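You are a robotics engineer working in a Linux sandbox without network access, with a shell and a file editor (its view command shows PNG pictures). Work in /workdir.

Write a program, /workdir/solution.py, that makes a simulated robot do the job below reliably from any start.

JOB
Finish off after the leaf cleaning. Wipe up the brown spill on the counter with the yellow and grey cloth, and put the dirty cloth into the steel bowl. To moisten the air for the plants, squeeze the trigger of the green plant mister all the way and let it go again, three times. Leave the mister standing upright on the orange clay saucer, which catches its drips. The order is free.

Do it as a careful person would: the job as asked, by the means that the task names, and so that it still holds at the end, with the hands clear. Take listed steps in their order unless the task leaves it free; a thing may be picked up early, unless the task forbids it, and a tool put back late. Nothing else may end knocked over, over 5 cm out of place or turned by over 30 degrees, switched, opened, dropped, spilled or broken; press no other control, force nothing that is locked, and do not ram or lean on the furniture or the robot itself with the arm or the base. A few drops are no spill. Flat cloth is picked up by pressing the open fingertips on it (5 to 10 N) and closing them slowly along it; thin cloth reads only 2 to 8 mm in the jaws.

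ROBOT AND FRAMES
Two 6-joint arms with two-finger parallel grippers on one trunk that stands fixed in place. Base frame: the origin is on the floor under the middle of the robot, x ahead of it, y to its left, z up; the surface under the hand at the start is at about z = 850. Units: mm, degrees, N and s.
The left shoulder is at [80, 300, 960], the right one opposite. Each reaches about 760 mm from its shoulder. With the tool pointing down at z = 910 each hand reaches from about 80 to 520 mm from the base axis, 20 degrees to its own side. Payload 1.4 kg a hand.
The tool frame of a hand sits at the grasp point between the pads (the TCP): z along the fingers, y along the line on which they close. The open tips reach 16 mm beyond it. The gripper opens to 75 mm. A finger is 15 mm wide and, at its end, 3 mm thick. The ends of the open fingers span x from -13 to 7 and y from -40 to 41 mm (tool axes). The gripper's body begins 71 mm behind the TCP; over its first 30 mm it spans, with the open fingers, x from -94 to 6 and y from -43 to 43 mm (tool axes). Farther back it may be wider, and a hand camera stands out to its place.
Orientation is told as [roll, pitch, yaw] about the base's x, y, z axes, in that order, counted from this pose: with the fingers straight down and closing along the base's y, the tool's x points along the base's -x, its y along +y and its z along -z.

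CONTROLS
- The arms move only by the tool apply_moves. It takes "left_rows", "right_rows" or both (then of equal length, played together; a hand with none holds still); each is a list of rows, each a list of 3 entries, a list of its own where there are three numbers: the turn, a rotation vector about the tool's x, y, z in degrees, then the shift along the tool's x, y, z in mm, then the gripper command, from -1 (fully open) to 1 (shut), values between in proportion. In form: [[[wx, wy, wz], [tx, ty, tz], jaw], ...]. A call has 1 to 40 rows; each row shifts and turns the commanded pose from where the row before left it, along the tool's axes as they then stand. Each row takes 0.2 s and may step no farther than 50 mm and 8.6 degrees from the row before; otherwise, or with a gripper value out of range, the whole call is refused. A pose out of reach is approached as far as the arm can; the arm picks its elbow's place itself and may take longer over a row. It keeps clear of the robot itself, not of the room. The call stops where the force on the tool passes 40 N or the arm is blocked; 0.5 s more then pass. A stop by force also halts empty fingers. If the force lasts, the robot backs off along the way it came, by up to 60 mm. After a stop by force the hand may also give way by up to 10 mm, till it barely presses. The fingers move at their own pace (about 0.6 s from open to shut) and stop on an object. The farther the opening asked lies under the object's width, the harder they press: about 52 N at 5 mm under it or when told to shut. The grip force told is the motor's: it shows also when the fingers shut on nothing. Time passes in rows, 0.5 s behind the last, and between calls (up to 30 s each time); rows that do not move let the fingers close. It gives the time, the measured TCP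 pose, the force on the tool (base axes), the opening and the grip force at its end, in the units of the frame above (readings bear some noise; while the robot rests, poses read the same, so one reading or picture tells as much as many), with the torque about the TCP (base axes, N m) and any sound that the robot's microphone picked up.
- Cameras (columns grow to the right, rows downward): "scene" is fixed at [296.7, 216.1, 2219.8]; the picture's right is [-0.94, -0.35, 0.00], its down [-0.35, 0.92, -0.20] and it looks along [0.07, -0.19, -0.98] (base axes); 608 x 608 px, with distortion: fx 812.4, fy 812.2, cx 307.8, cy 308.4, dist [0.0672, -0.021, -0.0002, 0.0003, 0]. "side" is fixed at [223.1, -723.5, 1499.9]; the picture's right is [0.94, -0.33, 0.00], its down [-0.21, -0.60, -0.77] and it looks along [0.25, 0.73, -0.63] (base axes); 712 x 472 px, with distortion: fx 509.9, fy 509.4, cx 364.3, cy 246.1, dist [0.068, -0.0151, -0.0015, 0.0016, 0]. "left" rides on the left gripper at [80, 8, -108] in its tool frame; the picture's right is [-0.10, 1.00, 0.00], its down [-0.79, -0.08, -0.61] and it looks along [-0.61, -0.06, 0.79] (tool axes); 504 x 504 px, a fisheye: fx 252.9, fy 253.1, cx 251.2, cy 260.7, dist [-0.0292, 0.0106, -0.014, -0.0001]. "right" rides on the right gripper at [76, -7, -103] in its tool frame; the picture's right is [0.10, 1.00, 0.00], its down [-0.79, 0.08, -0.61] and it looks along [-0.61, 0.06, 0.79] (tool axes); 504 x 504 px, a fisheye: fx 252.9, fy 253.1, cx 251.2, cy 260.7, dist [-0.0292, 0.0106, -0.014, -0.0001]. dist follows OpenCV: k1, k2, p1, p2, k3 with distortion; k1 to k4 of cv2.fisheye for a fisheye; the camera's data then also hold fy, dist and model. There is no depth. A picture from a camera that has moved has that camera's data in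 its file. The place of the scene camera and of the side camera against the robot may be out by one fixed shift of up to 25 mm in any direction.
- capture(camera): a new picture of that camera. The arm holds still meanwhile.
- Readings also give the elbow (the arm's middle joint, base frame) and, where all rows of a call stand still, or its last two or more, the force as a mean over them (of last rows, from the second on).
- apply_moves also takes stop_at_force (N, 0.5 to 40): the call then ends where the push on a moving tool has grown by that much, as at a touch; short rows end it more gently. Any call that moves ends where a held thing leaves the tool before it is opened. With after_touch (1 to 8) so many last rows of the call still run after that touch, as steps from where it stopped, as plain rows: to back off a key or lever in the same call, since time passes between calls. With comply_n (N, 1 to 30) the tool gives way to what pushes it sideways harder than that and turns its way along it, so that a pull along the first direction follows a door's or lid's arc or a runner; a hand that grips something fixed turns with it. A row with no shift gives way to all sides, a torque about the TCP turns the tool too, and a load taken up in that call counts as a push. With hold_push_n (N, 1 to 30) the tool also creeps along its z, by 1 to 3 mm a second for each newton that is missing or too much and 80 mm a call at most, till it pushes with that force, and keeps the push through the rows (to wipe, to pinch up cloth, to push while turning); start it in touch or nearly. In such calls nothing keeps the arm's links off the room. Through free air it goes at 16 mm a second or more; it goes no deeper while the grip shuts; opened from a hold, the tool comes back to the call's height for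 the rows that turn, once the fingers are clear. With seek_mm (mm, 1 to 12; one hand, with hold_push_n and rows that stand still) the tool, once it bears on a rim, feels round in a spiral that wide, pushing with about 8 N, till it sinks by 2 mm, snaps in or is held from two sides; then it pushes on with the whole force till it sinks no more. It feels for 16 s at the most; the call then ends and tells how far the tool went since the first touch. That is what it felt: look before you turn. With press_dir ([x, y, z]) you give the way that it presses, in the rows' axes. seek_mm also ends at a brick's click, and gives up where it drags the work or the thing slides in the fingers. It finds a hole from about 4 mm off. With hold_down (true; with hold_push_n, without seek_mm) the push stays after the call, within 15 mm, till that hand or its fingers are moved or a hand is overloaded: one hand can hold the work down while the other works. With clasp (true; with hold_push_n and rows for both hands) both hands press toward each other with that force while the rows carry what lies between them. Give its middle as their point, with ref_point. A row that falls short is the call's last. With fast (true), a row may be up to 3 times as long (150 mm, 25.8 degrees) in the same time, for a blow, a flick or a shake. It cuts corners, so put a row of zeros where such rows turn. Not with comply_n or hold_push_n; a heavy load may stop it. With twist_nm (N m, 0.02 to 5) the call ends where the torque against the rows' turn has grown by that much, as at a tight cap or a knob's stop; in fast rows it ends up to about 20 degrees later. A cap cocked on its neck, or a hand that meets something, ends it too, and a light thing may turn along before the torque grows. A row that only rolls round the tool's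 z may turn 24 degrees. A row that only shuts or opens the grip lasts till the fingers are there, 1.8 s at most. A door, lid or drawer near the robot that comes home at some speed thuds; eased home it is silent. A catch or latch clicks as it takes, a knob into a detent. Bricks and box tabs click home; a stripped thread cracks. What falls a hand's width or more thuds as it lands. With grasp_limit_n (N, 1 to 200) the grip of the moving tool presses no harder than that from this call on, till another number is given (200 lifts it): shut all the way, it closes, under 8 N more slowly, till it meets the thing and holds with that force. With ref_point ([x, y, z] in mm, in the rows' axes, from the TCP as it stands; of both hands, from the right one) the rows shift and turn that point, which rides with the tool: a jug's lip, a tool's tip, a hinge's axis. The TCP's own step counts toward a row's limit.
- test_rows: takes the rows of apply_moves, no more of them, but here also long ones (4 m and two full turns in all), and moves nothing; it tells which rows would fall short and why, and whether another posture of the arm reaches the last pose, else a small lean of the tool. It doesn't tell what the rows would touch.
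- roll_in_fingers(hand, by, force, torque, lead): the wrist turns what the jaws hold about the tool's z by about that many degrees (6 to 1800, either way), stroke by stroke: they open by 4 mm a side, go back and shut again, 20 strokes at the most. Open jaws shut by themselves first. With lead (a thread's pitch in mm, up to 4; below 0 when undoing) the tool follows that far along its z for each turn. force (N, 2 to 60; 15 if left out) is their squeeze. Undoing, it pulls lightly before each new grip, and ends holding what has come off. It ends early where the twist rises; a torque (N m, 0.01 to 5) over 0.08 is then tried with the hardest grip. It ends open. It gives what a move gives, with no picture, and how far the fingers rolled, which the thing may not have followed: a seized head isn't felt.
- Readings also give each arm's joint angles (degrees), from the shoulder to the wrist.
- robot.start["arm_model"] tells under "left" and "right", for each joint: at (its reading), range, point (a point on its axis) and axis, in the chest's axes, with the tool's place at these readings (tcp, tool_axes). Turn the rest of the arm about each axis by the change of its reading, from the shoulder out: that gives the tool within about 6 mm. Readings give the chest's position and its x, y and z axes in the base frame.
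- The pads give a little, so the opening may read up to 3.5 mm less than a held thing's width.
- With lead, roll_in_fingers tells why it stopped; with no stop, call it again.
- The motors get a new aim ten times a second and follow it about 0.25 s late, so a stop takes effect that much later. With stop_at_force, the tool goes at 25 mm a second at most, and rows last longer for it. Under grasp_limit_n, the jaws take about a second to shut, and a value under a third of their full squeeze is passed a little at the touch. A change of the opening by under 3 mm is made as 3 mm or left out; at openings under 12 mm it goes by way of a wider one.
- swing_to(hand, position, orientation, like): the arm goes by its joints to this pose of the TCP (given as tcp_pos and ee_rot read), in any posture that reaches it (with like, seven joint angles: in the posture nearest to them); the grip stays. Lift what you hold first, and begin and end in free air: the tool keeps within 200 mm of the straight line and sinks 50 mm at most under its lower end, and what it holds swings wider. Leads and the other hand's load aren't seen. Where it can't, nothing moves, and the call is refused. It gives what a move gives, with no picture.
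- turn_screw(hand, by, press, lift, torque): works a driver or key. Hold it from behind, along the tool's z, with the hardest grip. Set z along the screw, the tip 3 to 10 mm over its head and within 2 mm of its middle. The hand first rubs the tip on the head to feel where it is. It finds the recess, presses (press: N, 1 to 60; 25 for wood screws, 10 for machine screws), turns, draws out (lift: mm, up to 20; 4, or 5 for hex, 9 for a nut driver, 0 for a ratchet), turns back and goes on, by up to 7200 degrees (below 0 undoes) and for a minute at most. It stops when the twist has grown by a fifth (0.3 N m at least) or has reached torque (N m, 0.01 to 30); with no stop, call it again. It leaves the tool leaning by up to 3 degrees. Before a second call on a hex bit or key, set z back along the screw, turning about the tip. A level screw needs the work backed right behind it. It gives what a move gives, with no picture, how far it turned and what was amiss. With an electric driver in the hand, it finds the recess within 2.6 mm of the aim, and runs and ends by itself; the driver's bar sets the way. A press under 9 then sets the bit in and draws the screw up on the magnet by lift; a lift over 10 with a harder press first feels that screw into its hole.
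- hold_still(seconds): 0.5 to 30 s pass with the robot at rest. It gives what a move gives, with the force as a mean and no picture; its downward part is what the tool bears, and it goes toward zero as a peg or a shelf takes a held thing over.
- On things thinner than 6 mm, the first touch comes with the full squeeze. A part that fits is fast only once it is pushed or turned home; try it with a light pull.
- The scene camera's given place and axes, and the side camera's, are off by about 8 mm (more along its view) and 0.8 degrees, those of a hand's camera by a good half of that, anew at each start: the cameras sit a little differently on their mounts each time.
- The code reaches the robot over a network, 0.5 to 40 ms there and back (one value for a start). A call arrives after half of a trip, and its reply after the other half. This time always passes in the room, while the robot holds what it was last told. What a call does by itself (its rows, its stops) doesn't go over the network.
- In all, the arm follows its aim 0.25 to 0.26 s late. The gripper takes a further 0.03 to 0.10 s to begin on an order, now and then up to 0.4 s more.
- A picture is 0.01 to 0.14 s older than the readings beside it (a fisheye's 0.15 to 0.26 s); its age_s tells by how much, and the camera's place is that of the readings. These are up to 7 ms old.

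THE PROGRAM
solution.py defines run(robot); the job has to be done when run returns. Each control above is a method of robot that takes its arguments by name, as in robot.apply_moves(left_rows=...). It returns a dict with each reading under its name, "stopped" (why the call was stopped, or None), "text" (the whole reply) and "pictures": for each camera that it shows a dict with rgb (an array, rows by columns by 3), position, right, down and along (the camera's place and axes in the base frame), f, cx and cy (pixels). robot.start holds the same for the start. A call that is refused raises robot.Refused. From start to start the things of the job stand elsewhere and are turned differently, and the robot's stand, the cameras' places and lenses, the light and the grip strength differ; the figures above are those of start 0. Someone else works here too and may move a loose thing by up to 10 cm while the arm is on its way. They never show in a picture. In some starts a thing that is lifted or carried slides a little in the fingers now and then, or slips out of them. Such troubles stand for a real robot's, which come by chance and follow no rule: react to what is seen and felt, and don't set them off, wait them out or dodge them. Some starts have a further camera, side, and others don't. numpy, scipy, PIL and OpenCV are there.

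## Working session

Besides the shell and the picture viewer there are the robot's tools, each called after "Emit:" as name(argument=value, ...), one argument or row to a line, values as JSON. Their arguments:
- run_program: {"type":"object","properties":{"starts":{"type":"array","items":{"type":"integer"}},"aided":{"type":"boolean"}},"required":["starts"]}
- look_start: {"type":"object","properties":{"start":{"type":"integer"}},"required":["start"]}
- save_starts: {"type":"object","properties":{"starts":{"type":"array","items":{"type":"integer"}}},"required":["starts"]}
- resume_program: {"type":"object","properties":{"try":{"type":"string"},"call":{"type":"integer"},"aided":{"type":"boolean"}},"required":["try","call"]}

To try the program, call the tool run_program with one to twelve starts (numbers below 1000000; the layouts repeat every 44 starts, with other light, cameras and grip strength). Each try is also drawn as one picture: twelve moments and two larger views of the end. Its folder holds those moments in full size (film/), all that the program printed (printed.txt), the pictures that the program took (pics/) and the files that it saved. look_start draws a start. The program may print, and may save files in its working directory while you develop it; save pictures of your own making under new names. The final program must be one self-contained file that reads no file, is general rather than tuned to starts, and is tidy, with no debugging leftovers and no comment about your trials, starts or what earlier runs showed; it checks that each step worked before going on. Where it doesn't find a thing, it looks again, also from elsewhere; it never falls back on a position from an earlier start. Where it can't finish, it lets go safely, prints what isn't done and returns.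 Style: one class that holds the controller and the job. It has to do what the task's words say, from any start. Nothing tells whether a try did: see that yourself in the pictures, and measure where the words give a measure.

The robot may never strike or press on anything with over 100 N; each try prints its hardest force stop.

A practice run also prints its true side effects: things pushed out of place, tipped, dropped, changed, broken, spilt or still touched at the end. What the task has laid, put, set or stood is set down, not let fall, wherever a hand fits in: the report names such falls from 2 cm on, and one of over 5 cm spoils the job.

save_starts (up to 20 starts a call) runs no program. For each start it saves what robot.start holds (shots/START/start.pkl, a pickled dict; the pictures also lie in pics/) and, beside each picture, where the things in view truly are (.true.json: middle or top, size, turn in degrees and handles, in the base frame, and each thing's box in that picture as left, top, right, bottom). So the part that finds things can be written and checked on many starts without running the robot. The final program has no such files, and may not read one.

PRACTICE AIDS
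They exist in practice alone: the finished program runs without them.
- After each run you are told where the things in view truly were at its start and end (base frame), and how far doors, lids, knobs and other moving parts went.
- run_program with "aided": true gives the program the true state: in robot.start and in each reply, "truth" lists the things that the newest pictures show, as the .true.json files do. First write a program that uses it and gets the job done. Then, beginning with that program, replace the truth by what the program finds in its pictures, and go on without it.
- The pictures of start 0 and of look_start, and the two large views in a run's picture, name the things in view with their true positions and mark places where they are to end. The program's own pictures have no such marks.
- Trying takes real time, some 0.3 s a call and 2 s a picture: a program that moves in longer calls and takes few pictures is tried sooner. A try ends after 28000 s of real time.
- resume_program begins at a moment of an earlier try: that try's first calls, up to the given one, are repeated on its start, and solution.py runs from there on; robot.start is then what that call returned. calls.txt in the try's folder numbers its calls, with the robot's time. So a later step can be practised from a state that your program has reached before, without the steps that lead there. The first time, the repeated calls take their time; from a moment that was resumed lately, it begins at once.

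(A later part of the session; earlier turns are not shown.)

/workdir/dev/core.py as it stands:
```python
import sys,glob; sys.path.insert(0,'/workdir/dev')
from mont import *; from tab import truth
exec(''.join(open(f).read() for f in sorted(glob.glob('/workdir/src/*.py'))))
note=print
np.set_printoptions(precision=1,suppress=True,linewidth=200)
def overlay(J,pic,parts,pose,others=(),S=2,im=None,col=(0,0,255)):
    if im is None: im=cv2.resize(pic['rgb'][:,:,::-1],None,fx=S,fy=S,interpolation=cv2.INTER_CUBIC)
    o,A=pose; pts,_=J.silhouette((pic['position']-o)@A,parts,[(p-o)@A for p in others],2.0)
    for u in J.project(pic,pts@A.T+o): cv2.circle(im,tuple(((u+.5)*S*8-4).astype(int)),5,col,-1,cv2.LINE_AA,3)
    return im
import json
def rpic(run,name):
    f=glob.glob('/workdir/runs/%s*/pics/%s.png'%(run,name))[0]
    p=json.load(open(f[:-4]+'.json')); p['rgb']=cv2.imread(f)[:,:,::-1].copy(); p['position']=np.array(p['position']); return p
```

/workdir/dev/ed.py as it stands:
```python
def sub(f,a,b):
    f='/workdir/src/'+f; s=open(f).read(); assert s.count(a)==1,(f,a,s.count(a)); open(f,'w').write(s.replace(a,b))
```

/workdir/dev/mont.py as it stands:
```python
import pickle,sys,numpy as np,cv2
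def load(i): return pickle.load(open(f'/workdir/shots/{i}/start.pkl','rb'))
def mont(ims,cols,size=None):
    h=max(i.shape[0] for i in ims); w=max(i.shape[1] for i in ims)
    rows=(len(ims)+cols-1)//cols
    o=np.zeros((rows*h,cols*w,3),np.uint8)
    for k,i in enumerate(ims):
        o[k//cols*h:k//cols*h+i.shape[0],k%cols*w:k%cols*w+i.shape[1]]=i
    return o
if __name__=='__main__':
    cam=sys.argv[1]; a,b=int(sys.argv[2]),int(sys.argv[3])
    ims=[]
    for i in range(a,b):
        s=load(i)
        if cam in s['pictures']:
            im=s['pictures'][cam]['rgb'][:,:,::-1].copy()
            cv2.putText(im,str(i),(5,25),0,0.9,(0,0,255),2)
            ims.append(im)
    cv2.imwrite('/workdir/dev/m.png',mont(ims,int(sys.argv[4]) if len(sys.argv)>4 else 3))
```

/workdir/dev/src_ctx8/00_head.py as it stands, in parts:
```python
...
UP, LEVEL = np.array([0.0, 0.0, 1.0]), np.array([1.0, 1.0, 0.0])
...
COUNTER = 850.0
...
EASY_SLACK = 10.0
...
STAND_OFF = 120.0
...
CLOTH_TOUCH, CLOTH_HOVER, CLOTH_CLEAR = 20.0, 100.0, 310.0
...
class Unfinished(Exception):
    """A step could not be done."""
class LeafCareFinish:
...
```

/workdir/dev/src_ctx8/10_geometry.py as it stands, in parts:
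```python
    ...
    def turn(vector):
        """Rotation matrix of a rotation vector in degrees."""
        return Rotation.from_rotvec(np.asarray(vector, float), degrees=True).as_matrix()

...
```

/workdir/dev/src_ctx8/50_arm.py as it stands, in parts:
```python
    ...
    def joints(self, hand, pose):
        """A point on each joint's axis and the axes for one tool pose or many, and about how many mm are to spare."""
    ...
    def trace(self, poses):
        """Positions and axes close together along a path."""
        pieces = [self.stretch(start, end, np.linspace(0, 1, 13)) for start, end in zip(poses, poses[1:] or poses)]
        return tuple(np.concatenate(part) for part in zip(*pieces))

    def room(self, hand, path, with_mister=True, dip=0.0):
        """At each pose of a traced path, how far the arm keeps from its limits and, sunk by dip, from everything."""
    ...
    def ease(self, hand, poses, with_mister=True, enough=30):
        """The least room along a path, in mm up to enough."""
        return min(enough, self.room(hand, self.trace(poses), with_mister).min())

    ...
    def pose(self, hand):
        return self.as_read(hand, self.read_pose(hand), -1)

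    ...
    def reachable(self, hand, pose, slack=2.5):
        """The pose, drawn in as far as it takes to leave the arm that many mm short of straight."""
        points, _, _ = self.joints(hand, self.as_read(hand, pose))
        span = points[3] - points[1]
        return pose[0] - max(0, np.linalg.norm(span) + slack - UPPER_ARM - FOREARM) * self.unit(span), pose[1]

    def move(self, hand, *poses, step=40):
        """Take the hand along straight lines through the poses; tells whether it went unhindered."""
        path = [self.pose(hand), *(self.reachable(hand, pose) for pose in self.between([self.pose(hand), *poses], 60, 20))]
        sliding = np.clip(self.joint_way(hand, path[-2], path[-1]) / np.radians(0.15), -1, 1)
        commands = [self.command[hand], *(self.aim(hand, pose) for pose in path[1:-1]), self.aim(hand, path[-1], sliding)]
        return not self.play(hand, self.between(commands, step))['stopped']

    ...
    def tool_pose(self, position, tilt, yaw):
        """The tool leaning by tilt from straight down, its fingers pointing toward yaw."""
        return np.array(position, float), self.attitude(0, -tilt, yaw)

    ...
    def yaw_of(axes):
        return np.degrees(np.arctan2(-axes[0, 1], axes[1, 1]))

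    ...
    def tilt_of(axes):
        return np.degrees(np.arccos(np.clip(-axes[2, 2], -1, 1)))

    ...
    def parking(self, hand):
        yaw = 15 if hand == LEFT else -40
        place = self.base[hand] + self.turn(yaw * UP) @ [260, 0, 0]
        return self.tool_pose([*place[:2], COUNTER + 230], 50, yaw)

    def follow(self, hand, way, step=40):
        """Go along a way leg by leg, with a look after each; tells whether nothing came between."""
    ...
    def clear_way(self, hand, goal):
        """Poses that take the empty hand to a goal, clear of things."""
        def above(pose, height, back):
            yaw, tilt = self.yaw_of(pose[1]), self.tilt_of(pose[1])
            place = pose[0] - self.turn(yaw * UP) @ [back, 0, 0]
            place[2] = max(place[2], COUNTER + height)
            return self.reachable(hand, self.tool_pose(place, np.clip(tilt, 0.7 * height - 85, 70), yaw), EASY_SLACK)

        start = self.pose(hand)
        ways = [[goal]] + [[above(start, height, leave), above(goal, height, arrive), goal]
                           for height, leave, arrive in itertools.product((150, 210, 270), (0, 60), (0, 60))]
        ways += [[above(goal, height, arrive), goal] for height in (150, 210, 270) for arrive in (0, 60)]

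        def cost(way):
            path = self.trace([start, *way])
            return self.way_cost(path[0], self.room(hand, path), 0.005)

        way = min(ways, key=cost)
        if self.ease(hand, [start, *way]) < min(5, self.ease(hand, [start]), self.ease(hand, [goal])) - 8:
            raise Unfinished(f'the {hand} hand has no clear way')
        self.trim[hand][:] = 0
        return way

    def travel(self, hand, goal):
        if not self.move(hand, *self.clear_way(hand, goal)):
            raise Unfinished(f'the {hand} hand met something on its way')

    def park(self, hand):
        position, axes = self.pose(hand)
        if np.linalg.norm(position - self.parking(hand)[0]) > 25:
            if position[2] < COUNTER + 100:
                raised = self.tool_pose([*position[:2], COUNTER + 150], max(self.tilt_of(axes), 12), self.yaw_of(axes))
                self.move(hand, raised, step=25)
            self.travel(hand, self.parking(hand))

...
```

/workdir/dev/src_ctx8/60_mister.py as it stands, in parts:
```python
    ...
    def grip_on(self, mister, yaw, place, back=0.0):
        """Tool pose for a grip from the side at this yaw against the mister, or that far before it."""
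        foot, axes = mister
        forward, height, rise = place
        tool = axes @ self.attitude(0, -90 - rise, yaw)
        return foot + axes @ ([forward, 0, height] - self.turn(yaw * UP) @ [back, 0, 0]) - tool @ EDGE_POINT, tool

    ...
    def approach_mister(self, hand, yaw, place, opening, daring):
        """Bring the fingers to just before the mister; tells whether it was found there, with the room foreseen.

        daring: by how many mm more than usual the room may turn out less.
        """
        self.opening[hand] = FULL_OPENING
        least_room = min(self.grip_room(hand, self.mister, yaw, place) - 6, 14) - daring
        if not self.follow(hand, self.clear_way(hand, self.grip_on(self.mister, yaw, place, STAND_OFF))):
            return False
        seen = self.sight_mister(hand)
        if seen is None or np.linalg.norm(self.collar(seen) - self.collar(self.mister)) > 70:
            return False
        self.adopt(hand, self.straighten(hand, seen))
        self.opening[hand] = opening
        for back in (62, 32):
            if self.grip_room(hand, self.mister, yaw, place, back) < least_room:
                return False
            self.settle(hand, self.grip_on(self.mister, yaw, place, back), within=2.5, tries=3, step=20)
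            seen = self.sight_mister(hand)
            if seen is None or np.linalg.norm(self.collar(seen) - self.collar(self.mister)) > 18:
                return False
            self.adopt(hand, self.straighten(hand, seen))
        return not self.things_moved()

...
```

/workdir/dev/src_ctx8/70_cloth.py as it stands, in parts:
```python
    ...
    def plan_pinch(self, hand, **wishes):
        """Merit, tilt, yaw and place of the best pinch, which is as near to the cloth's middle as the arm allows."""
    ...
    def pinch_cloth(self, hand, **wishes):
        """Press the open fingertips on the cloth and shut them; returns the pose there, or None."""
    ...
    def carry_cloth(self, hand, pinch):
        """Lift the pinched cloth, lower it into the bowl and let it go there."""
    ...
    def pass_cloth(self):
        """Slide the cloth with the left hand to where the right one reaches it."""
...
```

```bash
cd /workdir && cat src/70_cloth.py src/80_job.py src/90_run.py dev/e.py dev/dbg.py dev/e_drop.py
```

```text
    # ---------------------------------------------------------------- the cloth

    def cloth_middle(self):
        return np.r_[self.cloth.mean(0), COUNTER]

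    def choose_pinch(self, hand, middle, tilts=(10, 20, 30, 35), near=None):
        """Merit, tilt and yaw of the best pinch there: closing along the cloth's length, and at a yaw near that one."""
        short = np.linalg.eigh(np.cov(self.cloth.T))[1][:, 0]
        across = np.degrees(np.arctan2(short[1], short[0]))
        choices = []
        for tilt, yaw in itertools.product(tilts, self.bearing(hand, middle) + np.arange(-90, 91, 10)):
            way = [self.tool_pose(middle + height * UP, tilt, yaw) for height in (CLOTH_HOVER, CLOTH_TOUCH)]
            skew = abs((yaw - across + 90) % 180 - 90)
            cost = 0.1 * skew + 0.1 * tilt + (0 if near is None else 0.1 * abs(yaw - near))
            choices.append((self.ease(hand, way) - cost, tilt, yaw))
        return max(choices)

    def plan_pinch(self, hand, **wishes):
        """Merit, tilt, yaw and place of the best pinch, which is as near to the cloth's middle as the arm allows."""
        middle = self.cloth_middle()
        plans = [(*self.choose_pinch(hand, middle, **wishes), middle)]
        if plans[0][0] < 15:
            for reach, angle in itertools.product((25, 50), range(0, 360, 45)):
                place = middle + self.turn(angle * UP) @ [reach, 0, 0]
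                if (np.linalg.norm(self.cloth - place[:2], axis=1) < 20).sum() * PLAN_STEP ** 2 > 1100:
                    merit, tilt, yaw = self.choose_pinch(hand, place, **wishes)
                    plans.append((merit - 0.15 * reach, tilt, yaw, place))
        return max(plans, key=lambda plan: plan[0])

    def press(self, hand, force, pose):
        """Press down at a pose with this force, or with as much of it as the arm can without seeming blocked."""
        shifts = self.jacobian(hand, pose)[:3]
        give = np.linalg.norm(shifts @ (SOFTNESS * shifts[2]))
        self.bear(hand, -min(force, 0.85 * LONGEST_LAG / give), pose, step=7)

    def pinch_cloth(self, hand, **wishes):
        """Press the open fingertips on the cloth and shut them; returns the pose there, or None."""
        self.opening[hand] = FULL_OPENING
        for _ in range(5):
            merit, tilt, yaw, planned = self.plan_pinch(hand, **wishes)
            if merit < -5:
                return None
            if not self.follow(hand, self.clear_way(hand, self.tool_pose(planned + CLOTH_HOVER * UP, tilt, yaw))):
                continue
            seen = self.find_cloth(self.look(hand), near=planned)
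            if seen is None:
                return None
            self.cloth = seen
            merit, tilt, yaw, place = self.plan_pinch(hand, tilts=(tilt,), near=yaw)
            position, axes = self.tool_pose(place + CLOTH_TOUCH * UP, tilt, yaw)
            note('   cloth by hand', place - planned, len(self.cloth), merit, tilt, yaw)
            if (np.linalg.norm(place - planned) < 35
                    and self.ease(hand, [self.pose(hand), (position + 25 * UP, axes)]) > min(merit, 20) - 8):
                break
        else:
            return None
        self.settle(hand, (position + 25 * UP, axes), within=4, tries=2, step=20)
        self.press(hand, PINCH_FORCE / 2, (position, axes))
        position[2] = self.pose(hand)[0][2]
        for _ in range(3):
            self.press(hand, PINCH_FORCE, (position, axes))
            note('   pressed', self.pose(hand)[0] - position, position, self.load[hand], self.lag(hand))
            if self.set_opening(hand, 0, rows=12, rest=2):
                break
            self.opening[hand] = self.readings[hand + '_opening']
        note('   pinched', self.readings[hand + '_opening'], self.pose(hand)[0] - position)
        if self.holding_cloth(hand):
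            return position, axes
        self.let_go_cloth(hand)
        return None

    def holding_cloth(self, hand):
        return self.readings[hand + '_opening'] > 1.2

    def let_go_cloth(self, hand, rise=CLOTH_HOVER):
        self.trim[hand][:] = 0
        position, axes = self.pose(hand)
        self.bear(hand, 0.0, (position, axes))
        self.set_opening(hand, 50, rows=4, rest=1)
        self.move(hand, (np.r_[position[:2], max(position[2], COUNTER + rise)], axes), step=20)

    def plan_wipe(self, hand):
        """Tilt, yaw and the far ends of three strokes that take the cloth over the whole spill."""
        points = np.c_[PLAN[self.spill], np.full(self.spill.sum(), COUNTER + CLOTH_TOUCH)]
        middle = (points.min(0) + points.max(0)) / 2
        plans = []
        for tilt, yaw in itertools.product((25, 35), range(-120, -29, 10) if hand == LEFT else range(30, 121, 10)):
            ahead, aside = self.turn(yaw * UP).T[:2]
            far = ((points - middle) @ ahead).max()
            ends, lacking = [], 0
            for lane in (0, -25, 25):
                for short in range(0, 121, 10):
                    end = middle + lane * aside + (far - short) * ahead
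                    if self.ease(hand, [self.tool_pose(end, tilt, yaw)]) >= 22:
                        break
                ends.append(end)
                lacking += short / 3
            start = middle - 130 * ahead
            merit = self.ease(hand, [self.tool_pose(start, tilt, yaw)]) - 0.5 * lacking - 0.5 * abs(abs(yaw) - 90)
            plans.append((merit, tilt, yaw, start, ends))
        return max(plans, key=lambda plan: plan[0])

    def drag(self, hand, height, tilt, yaw, *places):
        """Slide the pinched cloth through these places; tells whether it is still held."""
        self.move(hand, *(self.tool_pose([*place[:2], height], tilt, yaw) for place in places), step=20)
        return self.holding_cloth(hand)

    def spill_left(self, pic):
        """How many square mm of the spill's place look brown, and how many are hidden."""
        brown = self.brownness(pic)
        place = ndimage.binary_dilation(self.spill, iterations=4)
        around = ndimage.binary_dilation(self.spill, iterations=16) & ~place & np.isfinite(brown)
        level = np.median(brown[around]) if around.any() else 0.0
        seen = ndimage.binary_erosion(np.isfinite(brown), iterations=2)
        return ((brown > level + 0.035) & seen & place).sum() * PLAN_STEP ** 2, (self.spill & ~seen).sum() * PLAN_STEP ** 2

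    def hand_over_place(self, hand, tilt, yaw):
        """Where this hand can leave the cloth so that the other one reaches it, about as far in as it lay."""
        def merit(place):
            beyond = place + 20 * self.unit((place - self.base[self.other(hand)]) * LEVEL)
            reach = min(self.ease(hand, [self.tool_pose(place + CLOTH_TOUCH * UP, tilt, yaw)]),
                        self.choose_pinch(self.other(hand), beyond, tilts=(20, 35))[0])
            return reach + 0.1 * min(np.linalg.norm(place - self.bowl), 280) - abs(place - middle) @ [0.1, 0.03, 0]

        middle = np.array([np.clip(self.cloth_middle()[0], 420, 520), 0, COUNTER])
        return max((middle + [x, y, 0] for x in (-60, -30, 0) for y in range(-90, 121, 30)), key=merit)

    def wipe_strokes(self, hand, pinch):
        """Slide the pinched cloth over the spill, lane by lane; tells whether the spill is gone."""
        height, yaw = pinch[0][2], self.yaw_of(pinch[1])
        self.press(hand, WIPE_FORCE, pinch)
        for _ in range(3):
            for lane in range(3):
                self.refresh(self.look('scene'), 'bowl')
                _, tilt, yaw, start, ends = self.plan_wipe(hand)
                if not self.drag(hand, height, tilt, yaw, start, ends[lane], start):
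                    return False
            if not self.drag(hand, height, tilt, yaw, start - self.turn(yaw * UP) @ [50, 0, 0]):
                return False
            if self.spill_gone():
                self.drag(hand, height, tilt, yaw, self.hand_over_place(hand, tilt, yaw))
                return True
        return False

    def spill_gone(self):
        brown, hidden = self.spill_left(self.look('scene'))
        return brown < 40 and hidden < 0.25 * self.spill.sum() * PLAN_STEP ** 2

    def wipe(self):
        if self.spill is None:
            self.survey('spill')
        for _ in range(5):
            self.survey('cloth', 'bowl')
            _, tilt, yaw, _, _ = self.plan_wipe(LEFT)
            pinch = self.pinch_cloth(LEFT, tilts=(tilt,), near=yaw)
            wiped = pinch is not None and self.wipe_strokes(LEFT, pinch)
            if pinch is not None:
                self.let_go_cloth(LEFT)
            self.park(LEFT)
            if wiped:
                return
        raise Unfinished('the spill is not wiped up')

    def bowl_way(self, hand):
        """The best way down into the bowl: its merit and its poses."""
        ways = []
        bearing = self.bearing(hand, self.bowl)
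        for tilt, shift, low in itertools.product((0, 8, 16, 24, 32), range(-20, 41, 10), (45, 55, 65, 80)):
            place = self.bowl + self.turn(bearing * UP) @ [shift, 0, 0]
            way = [self.tool_pose(self.bowl + CLOTH_CLEAR * UP, 70, bearing), self.tool_pose(place + 200 * UP, 42, bearing),
                   self.tool_pose(place + 130 * UP, max(tilt, 15), bearing), self.tool_pose(place + low * UP, tilt, bearing)]
            ways.append((self.ease(hand, way[-1:], enough=32) - 0.3 * low - 0.05 * abs(shift), way))
        ways = sorted(ways, key=lambda way: -way[0])[:12]
        return max(((merit + self.ease(hand, way, enough=25), way) for merit, way in ways), key=lambda way: way[0])

    def cloth_in_bowl(self):
        """Whether the cloth shows through the bowl's mouth and nowhere else."""
        eye = np.array(self.robot.start['pictures']['scene']['position'])
        at_rim = self.cloth + (eye[:2] - self.cloth) * (BOWL_HEIGHT - 10) / (eye[2] - COUNTER - 10)
        return np.mean(np.linalg.norm(at_rim - self.bowl[:2], axis=1) < BOWL_RADIUS) > 0.98

    def carry_cloth(self, hand, pinch):
        """Lift the pinched cloth, lower it into the bowl and let it go there."""
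        position, axes = pinch
        self.bear(hand, CLOTH_WEIGHT, (position + 40 * UP, axes))
        if not self.holding_cloth(hand):
            return self.let_go_cloth(hand)
        raised = [max(position[0], self.bowl[0] - 20), position[1], COUNTER + CLOTH_CLEAR]
        self.move(hand, self.tool_pose(raised, 75, self.yaw_of(axes)), step=25)
        for _ in range(3):
            self.refresh(self.look('scene'), 'bowl')
            way = self.bowl_way(hand)[1]
            if not self.holding_cloth(hand) or np.linalg.norm(way[0][0] - self.pose(hand)[0]) < 20:
                break
            self.move(hand, way[0], step=25)
        if not self.holding_cloth(hand):
            return self.set_opening(hand, FULL_OPENING)
        self.move(hand, *way[1:], step=20)
        self.let_go_cloth(hand, rise=0)
        self.move(hand, *way[2:0:-1], step=25)

    def pass_cloth(self):
        """Slide the cloth with the left hand to where the right one reaches it."""
        pinch = self.pinch_cloth(LEFT)
        if pinch is not None:
            tilt, yaw = self.tilt_of(pinch[1]), self.yaw_of(pinch[1])
            self.press(LEFT, WIPE_FORCE, pinch)
            self.drag(LEFT, pinch[0][2], tilt, yaw, self.hand_over_place(LEFT, tilt, yaw))
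            self.let_go_cloth(LEFT)
        self.park(LEFT)

    def stow_cloth(self):
        for _ in range(6):
            self.survey('cloth', 'bowl')
            if self.cloth_in_bowl():
                return
            if self.plan_pinch(RIGHT)[0] < 3:
                self.pass_cloth()
                continue
            pinch = self.pinch_cloth(RIGHT)
            if pinch is not None:
                self.carry_cloth(RIGHT, pinch)
            self.park(RIGHT)
        raise Unfinished('the cloth is not in the bowl')

    # ------------------------------------------------------------------ the job

    def free_hands(self):
        """Put down whatever is held, and take the hands away."""
        for hand in HANDS:
            if self.hold is not None and self.gripping(hand):
                self.stand_aside(hand)
                self.let_go_mister(hand)
            self.load[hand] = 0.0
            self.set_opening(hand, FULL_OPENING, rows=4)
            self.park(hand)

    def attempt(self, step):
        """Do one step, beginning anew where it fails; returns what kept it from being done, or None."""
        for _ in range(2):
            try:
                return step()
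            except (Unfinished, self.robot.Refused) as trouble:
                reason = str(trouble)
            try:
                self.free_hands()
            except (Unfinished, self.robot.Refused):
                pass
        return reason

    def finish(self):
        for hand in HANDS:
            self.take_in(hand, self.robot.start)
        self.refresh(self.look('scene'), 'spill', 'cloth', 'mister', 'leaves')
        steps = [('misting', self.mist), ('mister on the saucer', self.place_mister),
                 ('wiping', self.wipe), ('cloth in the bowl', self.stow_cloth)]
        # The mister's steps come up again at the end, in case they failed or no longer hold.
        troubles = {name: self.attempt(step) for name, step in steps + steps[:2]}
        for name, trouble in troubles.items():
            if trouble:
                print(f'Not done: {name} ({trouble})')


def run(robot):
    LeafCareFinish(robot).finish()

def run(robot):
    import time
    S=Spy(robot); J=LeafCareFinish(S); t=time.process_time()
    trace(J,S,'sight_mister approach_mister enclose_mister squeeze lift_mister carry_way let_go_mister on_saucer staging_place pinch_cloth plan_wipe spill_left bowl_way hand_over_place cloth_in_bowl attempt'.split())
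    try: J.finish()
    finally:
        S.save()
        print('calls',S.n,'t',J.readings['time_s'],'cpu %.0f'%(time.process_time()-t),'clicks',sum('click' in r.get('text','') for _,_,r in S.log),'stops',[(i+1,r['stopped'][:30]) for i,(_,_,r) in enumerate(S.log) if r.get('stopped')][:4],'reach',[i+1 for i,(_,_,r) in enumerate(S.log) if 'out of reach' in r.get('text','')][:6],'heard',[(i+1,l[7:30]) for i,(_,_,r) in enumerate(S.log) for l in r.get('text','').split('\n') if l.startswith('heard') and 'click' not in l])

import pickle
np.set_printoptions(precision=1,suppress=True,linewidth=200)
LOG=[]
def note(*a): LOG.append(' '.join(str(x) for x in a))
class Spy:
    def __init__(s,robot):
        s.r=robot; s.start=robot.start; s.Refused=robot.Refused; s.T={}; s.n=0; s.k=0; s.tr(robot.start); s.log=[]
    def tr(s,r):
        for t in r.get('truth',[]): s.T[t['name']]=t
    def __getattr__(s,k):
        f=getattr(s.r,k)
        def g(**kw):
            r=f(**kw); s.n+=1; s.tr(r); s.log.append((k,kw,r))
            extra=[l[:100] for l in r.get('text','').split('\n') if l.startswith(('heard','stopped')) or 'out of reach' in l]
            if extra or r.get('stopped'): note('   #%d'%s.n,r.get('stopped'),extra)
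            return r
        return g
    def mis(s):
        m=s.T['plant mister']; return 'true %s yaw %s tilt %s trig %s'%(m['centre'],m['yaw'],m['tilt'],s.T['trigger of the mister']['now'])
    def save(s):
        pickle.dump([(k,kw,{a:b for a,b in r.items() if a!='pictures'}|{'pictures':{c:{a:b for a,b in p.items() if a!='rgb'} for c,p in r.get('pictures',{}).items()}}) for k,kw,r in s.log],open('log.pkl','wb')); open('notes.txt','w').write('\n'.join(LOG)+'\n')
def draw(J,name):
    pic,share,strength,(o,A),hidden=J.dbg; G,Lb,W=J.mister_parts(); S=2
    im=cv2.resize(pic['rgb'][:,:,::-1],None,fx=S,fy=S,interpolation=cv2.INTER_CUBIC)
    for parts,oth,O,B,col in ((G+Lb+W,[(p-o)@A for p in hidden],o,A,(0,0,255)),(hidden[:4],[],np.zeros(3),np.eye(3),(255,255,0))):
        pts,_=J.silhouette((pic['position']-O)@B,parts,oth,2.5)
        for u in J.project(pic,pts@B.T+O): cv2.circle(im,tuple(((u+.5)*S*8-4).astype(int)),6,col,-1,cv2.LINE_AA,3)
    cv2.imwrite('fit_%s.png'%name,im[:800,250:750])
def trace(J,S,names):
    def fmt(v):
        if isinstance(v,tuple) and len(v)==2 and getattr(v[1],'shape',0)==(3,3): return '%s/%s'%(v[0],J.turn_vector(v[1]))
        if isinstance(v,(tuple,list)): return '('+' '.join(fmt(x) for x in v[:4])+')'
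        if isinstance(v,(float,np.floating)): return '%.1f'%v
        if isinstance(v,dict): return '.'
        if isinstance(v,np.ndarray) and v.size>9: return 'arr'
        return str(v)
    for n in names:
        def wrap(n,f):
            def g(*a,**k):
                r=f(*a,**k)
                if n=='sight_mister':
                    S.k+=1; draw(J,'%02d'%S.k); P,R=J.pose(a[0]); o,A=J.dbg[3]
                    note('#%d'%S.n,'fit',S.k,a[0][0],'%.2f'%J.dbg[1],'foot',o,'rot',J.turn_vector(A@J.turn(-90*UP)),'edge',A.T@(P+R@EDGE_POINT-o),'op',J.readings[a[0]+'_opening'],S.mis() if S.T else '')
                else: note('#%d'%S.n,n,*[fmt(x) for x in a if isinstance(x,str)],'->',fmt(r))
                return r
            return g
        setattr(J,n,wrap(n,getattr(J,n)))

def run(robot):
    import time
    S=Spy(robot); J=LeafCareFinish(S); t=time.process_time()
    trace(J,S,'pinch_cloth plan_wipe spill_left bowl_way hand_over_place cloth_in_bowl attempt pass_cloth plan_pinch'.split())
    drops=[0.55,0.8,0.9]
    plain=J.carry_cloth
    def carry(hand,pinch):
        if not drops: return plain(hand,pinch)
        share=drops.pop(0); position,axes=pinch
        J.bear(hand,CLOTH_WEIGHT,(position+40*UP,axes))
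        top=J.tool_pose([max(position[0],J.bowl[0]-20),position[1],COUNTER+CLOTH_CLEAR],75,J.yaw_of(axes)); J.move(hand,top,step=25)
        goal=J.bowl_way(hand)[1][0]
        d=np.linalg.norm((goal[0]-top[0])[:2]); share=max(0,1-{0.55:135,0.8:115,0.9:95}[share]/d)
        P,A=J.stretch(top,goal,np.array([share])); J.move(hand,(P[0],A[0]),step=25)
        J.set_opening(hand,30,rest=2); J.set_opening(hand,FULL_OPENING); J.look('scene')
        note('DROP',share,S.n,S.T['microfibre cloth']['centre'])
    J.carry_cloth=carry
    try:
        for hand in HANDS: J.take_in(hand,robot.start)
        J.refresh(J.look('scene'),'spill','cloth','mister','leaves')
        print(J.attempt(J.wipe),J.attempt(J.stow_cloth))
    finally:
        S.save(); print('calls',S.n,[l for l in LOG if l.startswith('DROP')])
```

```bash
cd /workdir && ls runs | tail -8 && tail -30 runs/030_start72/notes.txt && ls runs/030_start72 runs/030_start72/film
```

```text
028_start81
028_start82
028_start85
028_start86
029_start72
029_start79
030_start72
030_start86
   shifts [1. 0. 0.]
   shifts [1. 0. 0.]
   shifts [0. 0. 0.]
#40 plan_pinch right -> (24.3 35 75.7 [455.2 104.8 850. ])
   cloth by hand [ 11.3 -20.3   0. ] 4193 24.277538656919027 35 75.6937128877839
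   pressed [-3.6 -2.6 -1.3] [455.2 104.8 870.9] -6.442223436438881 38.79055895008125
   pinched 10.1 [-0.1  0.6 -1. ]
#45 pinch_cloth right -> [455.2 104.8 870.9]/[-91.9 118.3  29. ]
#47 bowl_way right -> (39.3 ([ 436.2 -203.8 1160. ]/[-13.8 109.3   9.7] [ 436.2 -203.8 1050. ]/[-17.3 137.1   6.6] [ 436.2 -203.8  980. ]/[-20.7 163.8   2.7] [ 436.2 -203.8  895. ]/[  22.5 -178.6   -0. ]))
DROP 0.5632999345411082 51 [440.0, -28.0, 869.0]
#53 cloth_in_bowl -> False
#53 plan_pinch right -> (21.1 20 31.5 [420.9  18.9 850. ])
#53 plan_pinch right -> (21.1 20 31.5 [420.9  18.9 850. ])
   shifts [0. 0. 0.]
   shifts [0. 0. 0.]
   shifts [1. 0. 0.]
#61 plan_pinch right -> (17.3 20 30.2 [425.2   8.3 850. ])
   cloth by hand [  4.3 -10.6   0. ] 2778 17.327428819733584 20 30.178334964982305
   pressed [2.1 1.  0.2] [425.2   8.3 878.8] -7.0 38.920046987285616
   pinched 12.2 [ 7.3 -5.9 -0.5]
#66 pinch_cloth right -> [425.2   8.3 878.8]/[-41.8 155.    7.4]
#68 bowl_way right -> (39.3 ([ 436.5 -204.5 1160. ]/[-13.7 109.4   9.6] [ 436.5 -204.5 1050. ]/[-17.1 137.1   6.6] [ 436.5 -204.5  980. ]/[-20.5 163.8   2.7] [ 436.5 -204.5  895. ]/[  22.3 -178.6   -0. ]))
DROP 0.4602941800230531 72 [451.0, -42.0, 868.0]
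#74 cloth_in_bowl -> False
#74 plan_pinch right -> (16.5 35 -37.8 [386.6  -3.8 850. ])
#74 plan_pinch right -> (16.5 35 -37.8 [386.6  -3.8 850. ])
#77 cloth_in_bowl -> False
#77 plan_pinch right -> (16.5 35 -37.8 [386.4  -4.  850. ])
#77 plan_pinch right -> (16.5 35 -37.8 [386.4  -4.  850. ])
#79 attempt -> the right hand has no clear way
runs/030_start72:
calls.txt
film
film.png
log.pkl
notes.txt
pics
printed.txt
solution.py

runs/030_start72/film:
00_0s.png
01_4s.png
02_18s.png
03_32s.png
04_48s.png
05_58s.png
06_64s.png
07_84s.png
08_94s.png
09_105s.png
10_119s.png
11_130s.png
```

```bash
cd /workdir && cat dev/sp.py dev/sm.py && python dev/sp.py runs/028_start* 
```

```text
exec(open('/workdir/dev/core.py').read())
import os
class R: pass
ims=[]
for d in sorted(sum([glob.glob('/workdir/runs/%s*'%a) for a in sys.argv[1:]],[])):
    fs=sorted(glob.glob(d+'/pics/*scene.png')); run=os.path.basename(d)
    r=R(); r.start=load(0); J=LeafCareFinish(r)
    a,b=[rpic(run,os.path.basename(f)[:-4]) for f in (fs[0],fs[-1])]
    sp=J.find_spill(a); c=np.argwhere(sp).mean(0).astype(int); sl=np.s_[c[0]-36:c[0]+36,c[1]-36:c[1]+36]
    t=[np.clip((J.plan_view(p,J.balanced(p),0)[sl]-1)*500+150,0,255).astype(np.uint8)[::-1,::-1,::-1] for p in (a,b)]
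    v=cv2.resize(np.hstack(t),None,fx=2,fy=2); cv2.putText(v,run[9:],(3,15),0,0.5,(0,0,255),1); ims.append(v)
cv2.imwrite('/workdir/dev/m.png',mont(ims,4))
import pickle,sys,glob,re,os,numpy as np
# sm.py RUN : events of each start (things nudged, mister tilts, stops)
for d in sorted(glob.glob('/workdir/runs/%s*'%sys.argv[1])):
    if not os.path.exists(d+'/log.pkl'): print(d,'no log'); continue
    L=pickle.load(open(d+'/log.pkl','rb')); N=open(d+'/notes.txt').read().split('\n')
    marks=[(int(l.split()[0][1:]),l.split()[1]) for l in N if re.match(r'#\d+ (?!fit)',l)]
    nxt=lambda i:next((n for k,n in marks if k>=i),'')
    print(os.path.basename(d),'calls',len(L),'approaches',sum(n=='approach_mister' for _,n in marks),'lifts',sum(n=='lift_mister' for _,n in marks),'pinches',sum(n=='pinch_cloth' for _,n in marks))
    last={}
    for i,(k,kw,r) in enumerate(L,1):
        if r.get('stopped'): print('   #%d'%i,nxt(i),r['stopped'][:150])
        for l in r.get('text','').split('\n'):
            if (l.startswith('heard') and 'click' not in l) or 'out of reach' in l: print('   #%d'%i,nxt(i),l[:120])
        for t in r.get('truth',[]):
            n=t['name']
            if n in('steel mixing bowl','plant saucer'):
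                c=np.r_[t['centre'],t['yaw']]
                if n in last and (np.linalg.norm((c-last[n])[:3])>2.5 or abs((c[3]-last[n][3]+180)%360-180)>2.5): print('   #%d'%i,nxt(i),n[-6:],last[n],'->',c,t['tilt'])
                last[n]=c
            if n=='plant mister' and t['tilt']>15 and last.get(n)!=t['tilt']: print('   #%d'%i,nxt(i),'mister tilt',t['tilt'],t['centre']); last[n]=t['tilt']Traceback (most recent call last):
  File "/workdir/dev/sp.py", line 12, in <module>
    cv2.imwrite('/workdir/dev/m.png',mont(ims,4))
                                     ~~~~^^^^^^^
  File "/workdir/dev/mont.py", line 4, in mont
    h=max(i.shape[0] for i in ims); w=max(i.shape[1] for i in ims)
ValueError: max() iterable argument is empty
```

```bash
cd /workdir && cat dev/core.py dev/ed.py && python dev/sp.py 028_start && cat > dev/t1.py <<'E'
exec(open('/workdir/dev/core.py').read())
class R: pass
r=R(); r.start=load(28); J=LeafCareFinish(r)
J.bowl=np.array([436.5,-204.5,850.]); 
pk=J.parking(RIGHT); J.pose=lambda h:pk
goal=J.tool_pose([386.6,-3.8,950],35,-37.8)
print('start',J.ease(RIGHT,[pk]),'goal',J.ease(RIGHT,[goal]))
def above(pose, height, back):
    yaw, tilt = J.yaw_of(pose[1]), J.tilt_of(pose[1])
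    place = pose[0] - J.turn(yaw * UP) @ [back, 0, 0]
    place[2] = max(place[2], COUNTER + height)
    return J.reachable(RIGHT, J.tool_pose(place, np.clip(tilt, 0.7 * height - 85, 70), yaw), EASY_SLACK)
for h in (150,210,270):
  for a in (0,60):
    w=[pk,above(pk,h,0),above(goal,h,a),goal]
    p=J.trace(w); print(h,a,J.room(RIGHT,p)[::2].round(), J.joints(RIGHT,p)[2][::2].round())
E
python dev/t1.py
```

```text
import sys,glob; sys.path.insert(0,'/workdir/dev')
from mont import *; from tab import truth
exec(''.join(open(f).read() for f in sorted(glob.glob('/workdir/src/*.py'))))
note=print
np.set_printoptions(precision=1,suppress=True,linewidth=200)
def overlay(J,pic,parts,pose,others=(),S=2,im=None,col=(0,0,255)):
    if im is None: im=cv2.resize(pic['rgb'][:,:,::-1],None,fx=S,fy=S,interpolation=cv2.INTER_CUBIC)
    o,A=pose; pts,_=J.silhouette((pic['position']-o)@A,parts,[(p-o)@A for p in others],2.0)
    for u in J.project(pic,pts@A.T+o): cv2.circle(im,tuple(((u+.5)*S*8-4).astype(int)),5,col,-1,cv2.LINE_AA,3)
    return im
import json
def rpic(run,name):
    f=glob.glob('/workdir/runs/%s*/pics/%s.png'%(run,name))[0]
    p=json.load(open(f[:-4]+'.json')); p['rgb']=cv2.imread(f)[:,:,::-1].copy(); p['position']=np.array(p['position']); return p
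def sub(f,a,b):
    f='/workdir/src/'+f; s=open(f).read(); assert s.count(a)==1,(f,a,s.count(a)); open(f,'w').write(s.replace(a,b))
start 30 goal 30
150 0 [138. 138. 138. 138. 138. 138. 138. 123.  84.  60.  46.  33.  24.  -5.   5.  15.  24.  33.  41.  40.] [64. 64. 64. 64. 64. 64. 64. 57. 61. 46. 34. 23.  7. -8. -2.  2.  7. 11. 16. 20.]
150 60 [138. 138. 138. 138. 138. 138. 138. 114.  85.  59.  45.  30.  -4. -38. -20.  -5.  10.  24.  37.  40.] [ 64.  64.  64.  64.  64.  64.  64.  52.  55.  34.  21.  10.  -7. -24. -15.  -7.  -0.   7.  13.  20.]
210 0 [138. 125. 113. 101.  89.  78.  67.  45.  86.  83.  69.  21. -34. -80. -49. -23.  -2.  17.  34.  40.] [ 64.  58.  51.  45.  40.  34.  28.  18.  38.  45.  29.   6. -22. -45. -29. -17.  -6.   4.  12.  20.]
210 60 [ 138.  125.  113.  101.   89.   78.   67.   36.   67.   78.   18.  -27.  -77. -123.  -78.  -42.  -12.   12.   33.   40.] [ 64.  58.  51.  45.  40.  34.  28.  13.  28.  36.   4. -18. -44. -66. -44. -26. -11.   1.  11.  20.]
270 0 [ 138.  117.   97.   78.   60.   44.   28.    7.   46.   67.   37.  -25.  -84. -130.  -81.  -44.  -15.   10.   31.   40.] [ 64.  54.  43.  34.  25.  17.   9.  -1.  18.  29.  13. -18. -47. -70. -46. -27. -12.  -0.  10.  20.]
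270 60 [ 138.  117.   97.   78.   60.   44.   28.   -1.   29.   55.  -36.  -88. -138. -180. -119.  -68.  -28.    4.   29.   40.] [ 64.  54.  43.  34.  25.  17.   9.  -6.  10.  22. -23. -49. -74. -95. -64. -39. -19.  -3.  10.  20.]
```

View /workdir/dev/m.png

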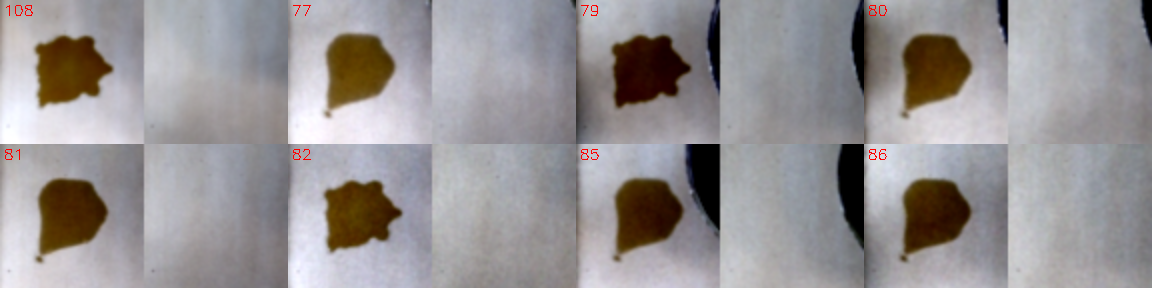

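```bash
cd /workdir && for r in 022 023 024 025 026 027 028; do python dev/sm.py $r | cut -c1-170; done | head -150
```

```text
022_start46 calls 165 approaches 2 lifts 1 pinches 2
022_start47 calls 159 approaches 2 lifts 1 pinches 2
022_start48 calls 169 approaches 4 lifts 1 pinches 2
022_start49 calls 154 approaches 2 lifts 1 pinches 2
022_start50 calls 160 approaches 2 lifts 1 pinches 2
022_start51 calls 155 approaches 2 lifts 1 pinches 2
022_start52 calls 170 approaches 3 lifts 1 pinches 2
022_start54 calls 155 approaches 2 lifts 1 pinches 2
023_start55 calls 148 approaches 2 lifts 1 pinches 2
   #133 pinch_cloth stopped in row 9 (right hand): the held thing left the tool; the commanded pose is now the measured one
023_start56 calls 160 approaches 2 lifts 1 pinches 2
023_start57 calls 150 approaches 2 lifts 1 pinches 2
023_start58 calls 172 approaches 3 lifts 1 pinches 2
023_start59 calls 146 approaches 2 lifts 1 pinches 2
023_start60 calls 152 approaches 2 lifts 1 pinches 2
023_start61 calls 156 approaches 2 lifts 1 pinches 2
023_start63 calls 149 approaches 2 lifts 1 pinches 2
024_start152 calls 150 approaches 2 lifts 1 pinches 2
024_start165 calls 150 approaches 2 lifts 1 pinches 2
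024_start166 calls 147 approaches 2 lifts 1 pinches 2
024_start167 calls 202 approaches 3 lifts 2 pinches 2
   #187 pinch_cloth stopped in row 10 (right hand): the held thing left the tool; the commanded pose is now the measured one
024_start168 calls 156 approaches 2 lifts 1 pinches 2
024_start170 calls 151 approaches 2 lifts 1 pinches 2
024_start173 calls 269 approaches 3 lifts 2 pinches 3
   #137 carry_way stopped in row 5 (right hand): the arm was blocked; the commanded pose is now the measured one
   #137 carry_way g bowl [ 526. -189.  912.  -92.] -> [ 444. -140.  912.  -93.] 0
   #137 carry_way saucer [ 827. -181.  864.   72.] -> [ 822. -182.  864.   72.] 0
   #264 cloth_in_bowl g bowl [ 444. -140.  912.  -93.] -> [ 449. -139.  912.  -88.] 0
024_start174 calls 198 approaches 3 lifts 2 pinches 2
025_start173 calls 251 approaches 4 lifts 2 pinches 2
   #166 let_go_mister g bowl [ 526. -189.  912.  -92.] -> [ 528. -192.  912.  -96.] 0
   #170 let_go_mister mister tilt 18 [779.0, -182.0, 1102.0]
   #171 let_go_mister mister tilt 19 [780.0, -182.0, 1102.0]
   #172 let_go_mister mister tilt 17 [789.0, -191.0, 1014.0]
   #178 let_go_mister mister tilt 16 [803.0, -197.0, 997.0]
   #196 let_go_mister g bowl [ 528. -192.  912.  -96.] -> [ 522. -193.  915. -101.] 4
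   #197 on_saucer g bowl [ 522. -193.  915. -101.] -> [ 472. -229.  912.  178.] 0
   #246 cloth_in_bowl g bowl [ 473. -229.  913.  178.] -> [ 479. -224.  913.  168.] 1
025_start217 calls 203 approaches 3 lifts 2 pinches 2
   #142 let_go_mister g bowl [ 526. -190.  913.  -92.] -> [ 529. -196.  917.  -92.] 6
   #148 let_go_mister g bowl [ 529. -196.  917.  -91.] -> [ 531. -198.  912. -109.] 0
025_start253 calls 158 approaches 2 lifts 1 pinches 2
   #91 let_go_mister stopped in row 1 (right hand): the arm was blocked; the commanded pose is now the measured one
025_start256 calls 162 approaches 2 lifts 1 pinches 2
025_start65 calls 148 approaches 2 lifts 1 pinches 2
025_start66 calls 154 approaches 3 lifts 1 pinches 2
   #4 approach_mister g bowl [ 420. -221.  912. -174.] -> [ 437. -195.  912. -174.] 0
025_start68 calls 149 approaches 2 lifts 1 pinches 2
   #105 pinch_cloth stopped in row 10 (left hand): the held thing left the tool; the commanded pose is now the measured one
025_start69 calls 207 approaches 2 lifts 1 pinches 2
   #74 lift_mister stopped in row 4 (right hand): the arm was blocked; the commanded pose is now the measured one
   #101 attempt heard: thud
   #101 attempt mister tilt 89 [731.0, -362.0, 735.0]
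026_start173 calls 211 approaches 3 lifts 2 pinches 2
   #136 let_go_mister mister tilt 16 [786.0, -119.0, 1021.0]
026_start217 calls 163 approaches 3 lifts 1 pinches 2
026_start253 calls 155 approaches 2 lifts 1 pinches 2
026_start69 calls 159 approaches 2 lifts 1 pinches 2
   #71 lift_mister stopped in row 5 (right hand): the arm was blocked; the commanded pose is now the measured one
027_start70 calls 149 approaches 2 lifts 1 pinches 2
027_start72 calls 152 approaches 2 lifts 1 pinches 2
027_start73 calls 166 approaches 2 lifts 1 pinches 2
027_start74 calls 150 approaches 2 lifts 1 pinches 2
027_start76 calls 149 approaches 2 lifts 1 pinches 2
   #105 pinch_cloth stopped in row 9 (left hand): the held thing left the tool; the commanded pose is now the measured one
027_start83 calls 164 approaches 2 lifts 1 pinches 2
027_start84 calls 152 approaches 2 lifts 1 pinches 2
   #137 pinch_cloth stopped in row 10 (right hand): the held thing left the tool; the commanded pose is now the measured one
027_start87 calls 156 approaches 2 lifts 1 pinches 2
028_start108 calls 148 approaches 2 lifts 1 pinches 2
028_start77 calls 145 approaches 2 lifts 1 pinches 2
028_start79 calls 198 approaches 3 lifts 2 pinches 2
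028_start80 calls 161 approaches 2 lifts 1 pinches 2
028_start81 calls 167 approaches 2 lifts 1 pinches 2
   #108 let_go_mister g bowl [ 514. -260.  914.  -14.] -> [ 518. -254.  918.  -14.] 8
   #111 let_go_mister g bowl [ 518. -254.  918.  -14.] -> [ 522. -261.  912.   -2.] 0
028_start82 calls 165 approaches 2 lifts 1 pinches 2
028_start85 calls 209 approaches 4 lifts 2 pinches 2
   #152 let_go_mister g bowl [ 526. -189.  912.  -92.] -> [ 523. -191.  912.  -96.] 0
   #153 on_saucer g bowl [ 523. -191.  912.  -96.] -> [ 504. -198.  912. -122.] 0
028_start86 calls 210 approaches 3 lifts 2 pinches 2
   #164 pinch_cloth stopped in row 10 (left hand): the held thing left the tool; the commanded pose is now the measured one
```

```bash
cd /workdir && cat > dev/p1.py <<'E'
exec(open('/workdir/dev/ed.py').read())
sub('70_cloth.py','''            if self.plan_pinch(RIGHT)[0] < 3:
                self.pass_cloth()
                continue
            pinch = self.pinch_cloth(RIGHT)
            if pinch is not None:
                self.carry_cloth(RIGHT, pinch)
            self.park(RIGHT)
''','''            pinch = self.pinch_cloth(RIGHT) if self.plan_pinch(RIGHT)[0] >= 3 else None
            if pinch is not None:
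                self.carry_cloth(RIGHT, pinch)
            self.park(RIGHT)
            if pinch is None:
                self.pass_cloth()
''')
sub('70_cloth.py','''            if merit < -5:
                return None
            if not self.follow(hand, self.clear_way(hand, self.tool_pose(planned + CLOTH_HOVER * UP, tilt, yaw))):
                continue
''','''            way = self.clear_way(hand, self.tool_pose(planned + CLOTH_HOVER * UP, tilt, yaw))
            if merit < -5 or way is None:
                return None
            if not self.follow(hand, way):
                continue
''')
sub('50_arm.py','''        """Poses that take the empty hand to a goal, clear of things."""''','''        """Poses that take the empty hand to a goal, clear of things, or None."""''')
sub('50_arm.py','''            raise Unfinished(f'the {hand} hand has no clear way')
        self.trim[hand][:] = 0
        return way

    def travel(self, hand, goal):
        if not self.move(hand, *self.clear_way(hand, goal)):
''','''            return None
        self.trim[hand][:] = 0
        return way

    def travel(self, hand, goal):
        way = self.clear_way(hand, goal)
        if way is None:
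            raise Unfinished(f'the {hand} hand has no clear way')
        if not self.move(hand, *way):
''')
sub('60_mister.py','''        if not self.follow(hand, self.clear_way(hand, self.grip_on(self.mister, yaw, place, STAND_OFF))):
            return False
''','''        way = self.clear_way(hand, self.grip_on(self.mister, yaw, place, STAND_OFF))
        if way is None:
            raise Unfinished(f'the {hand} hand has no clear way to the mister')
        if not self.follow(hand, way):
            return False
''')
E
python dev/p1.py && sh dev/b.sh && echo ok
```

```text
ok
```

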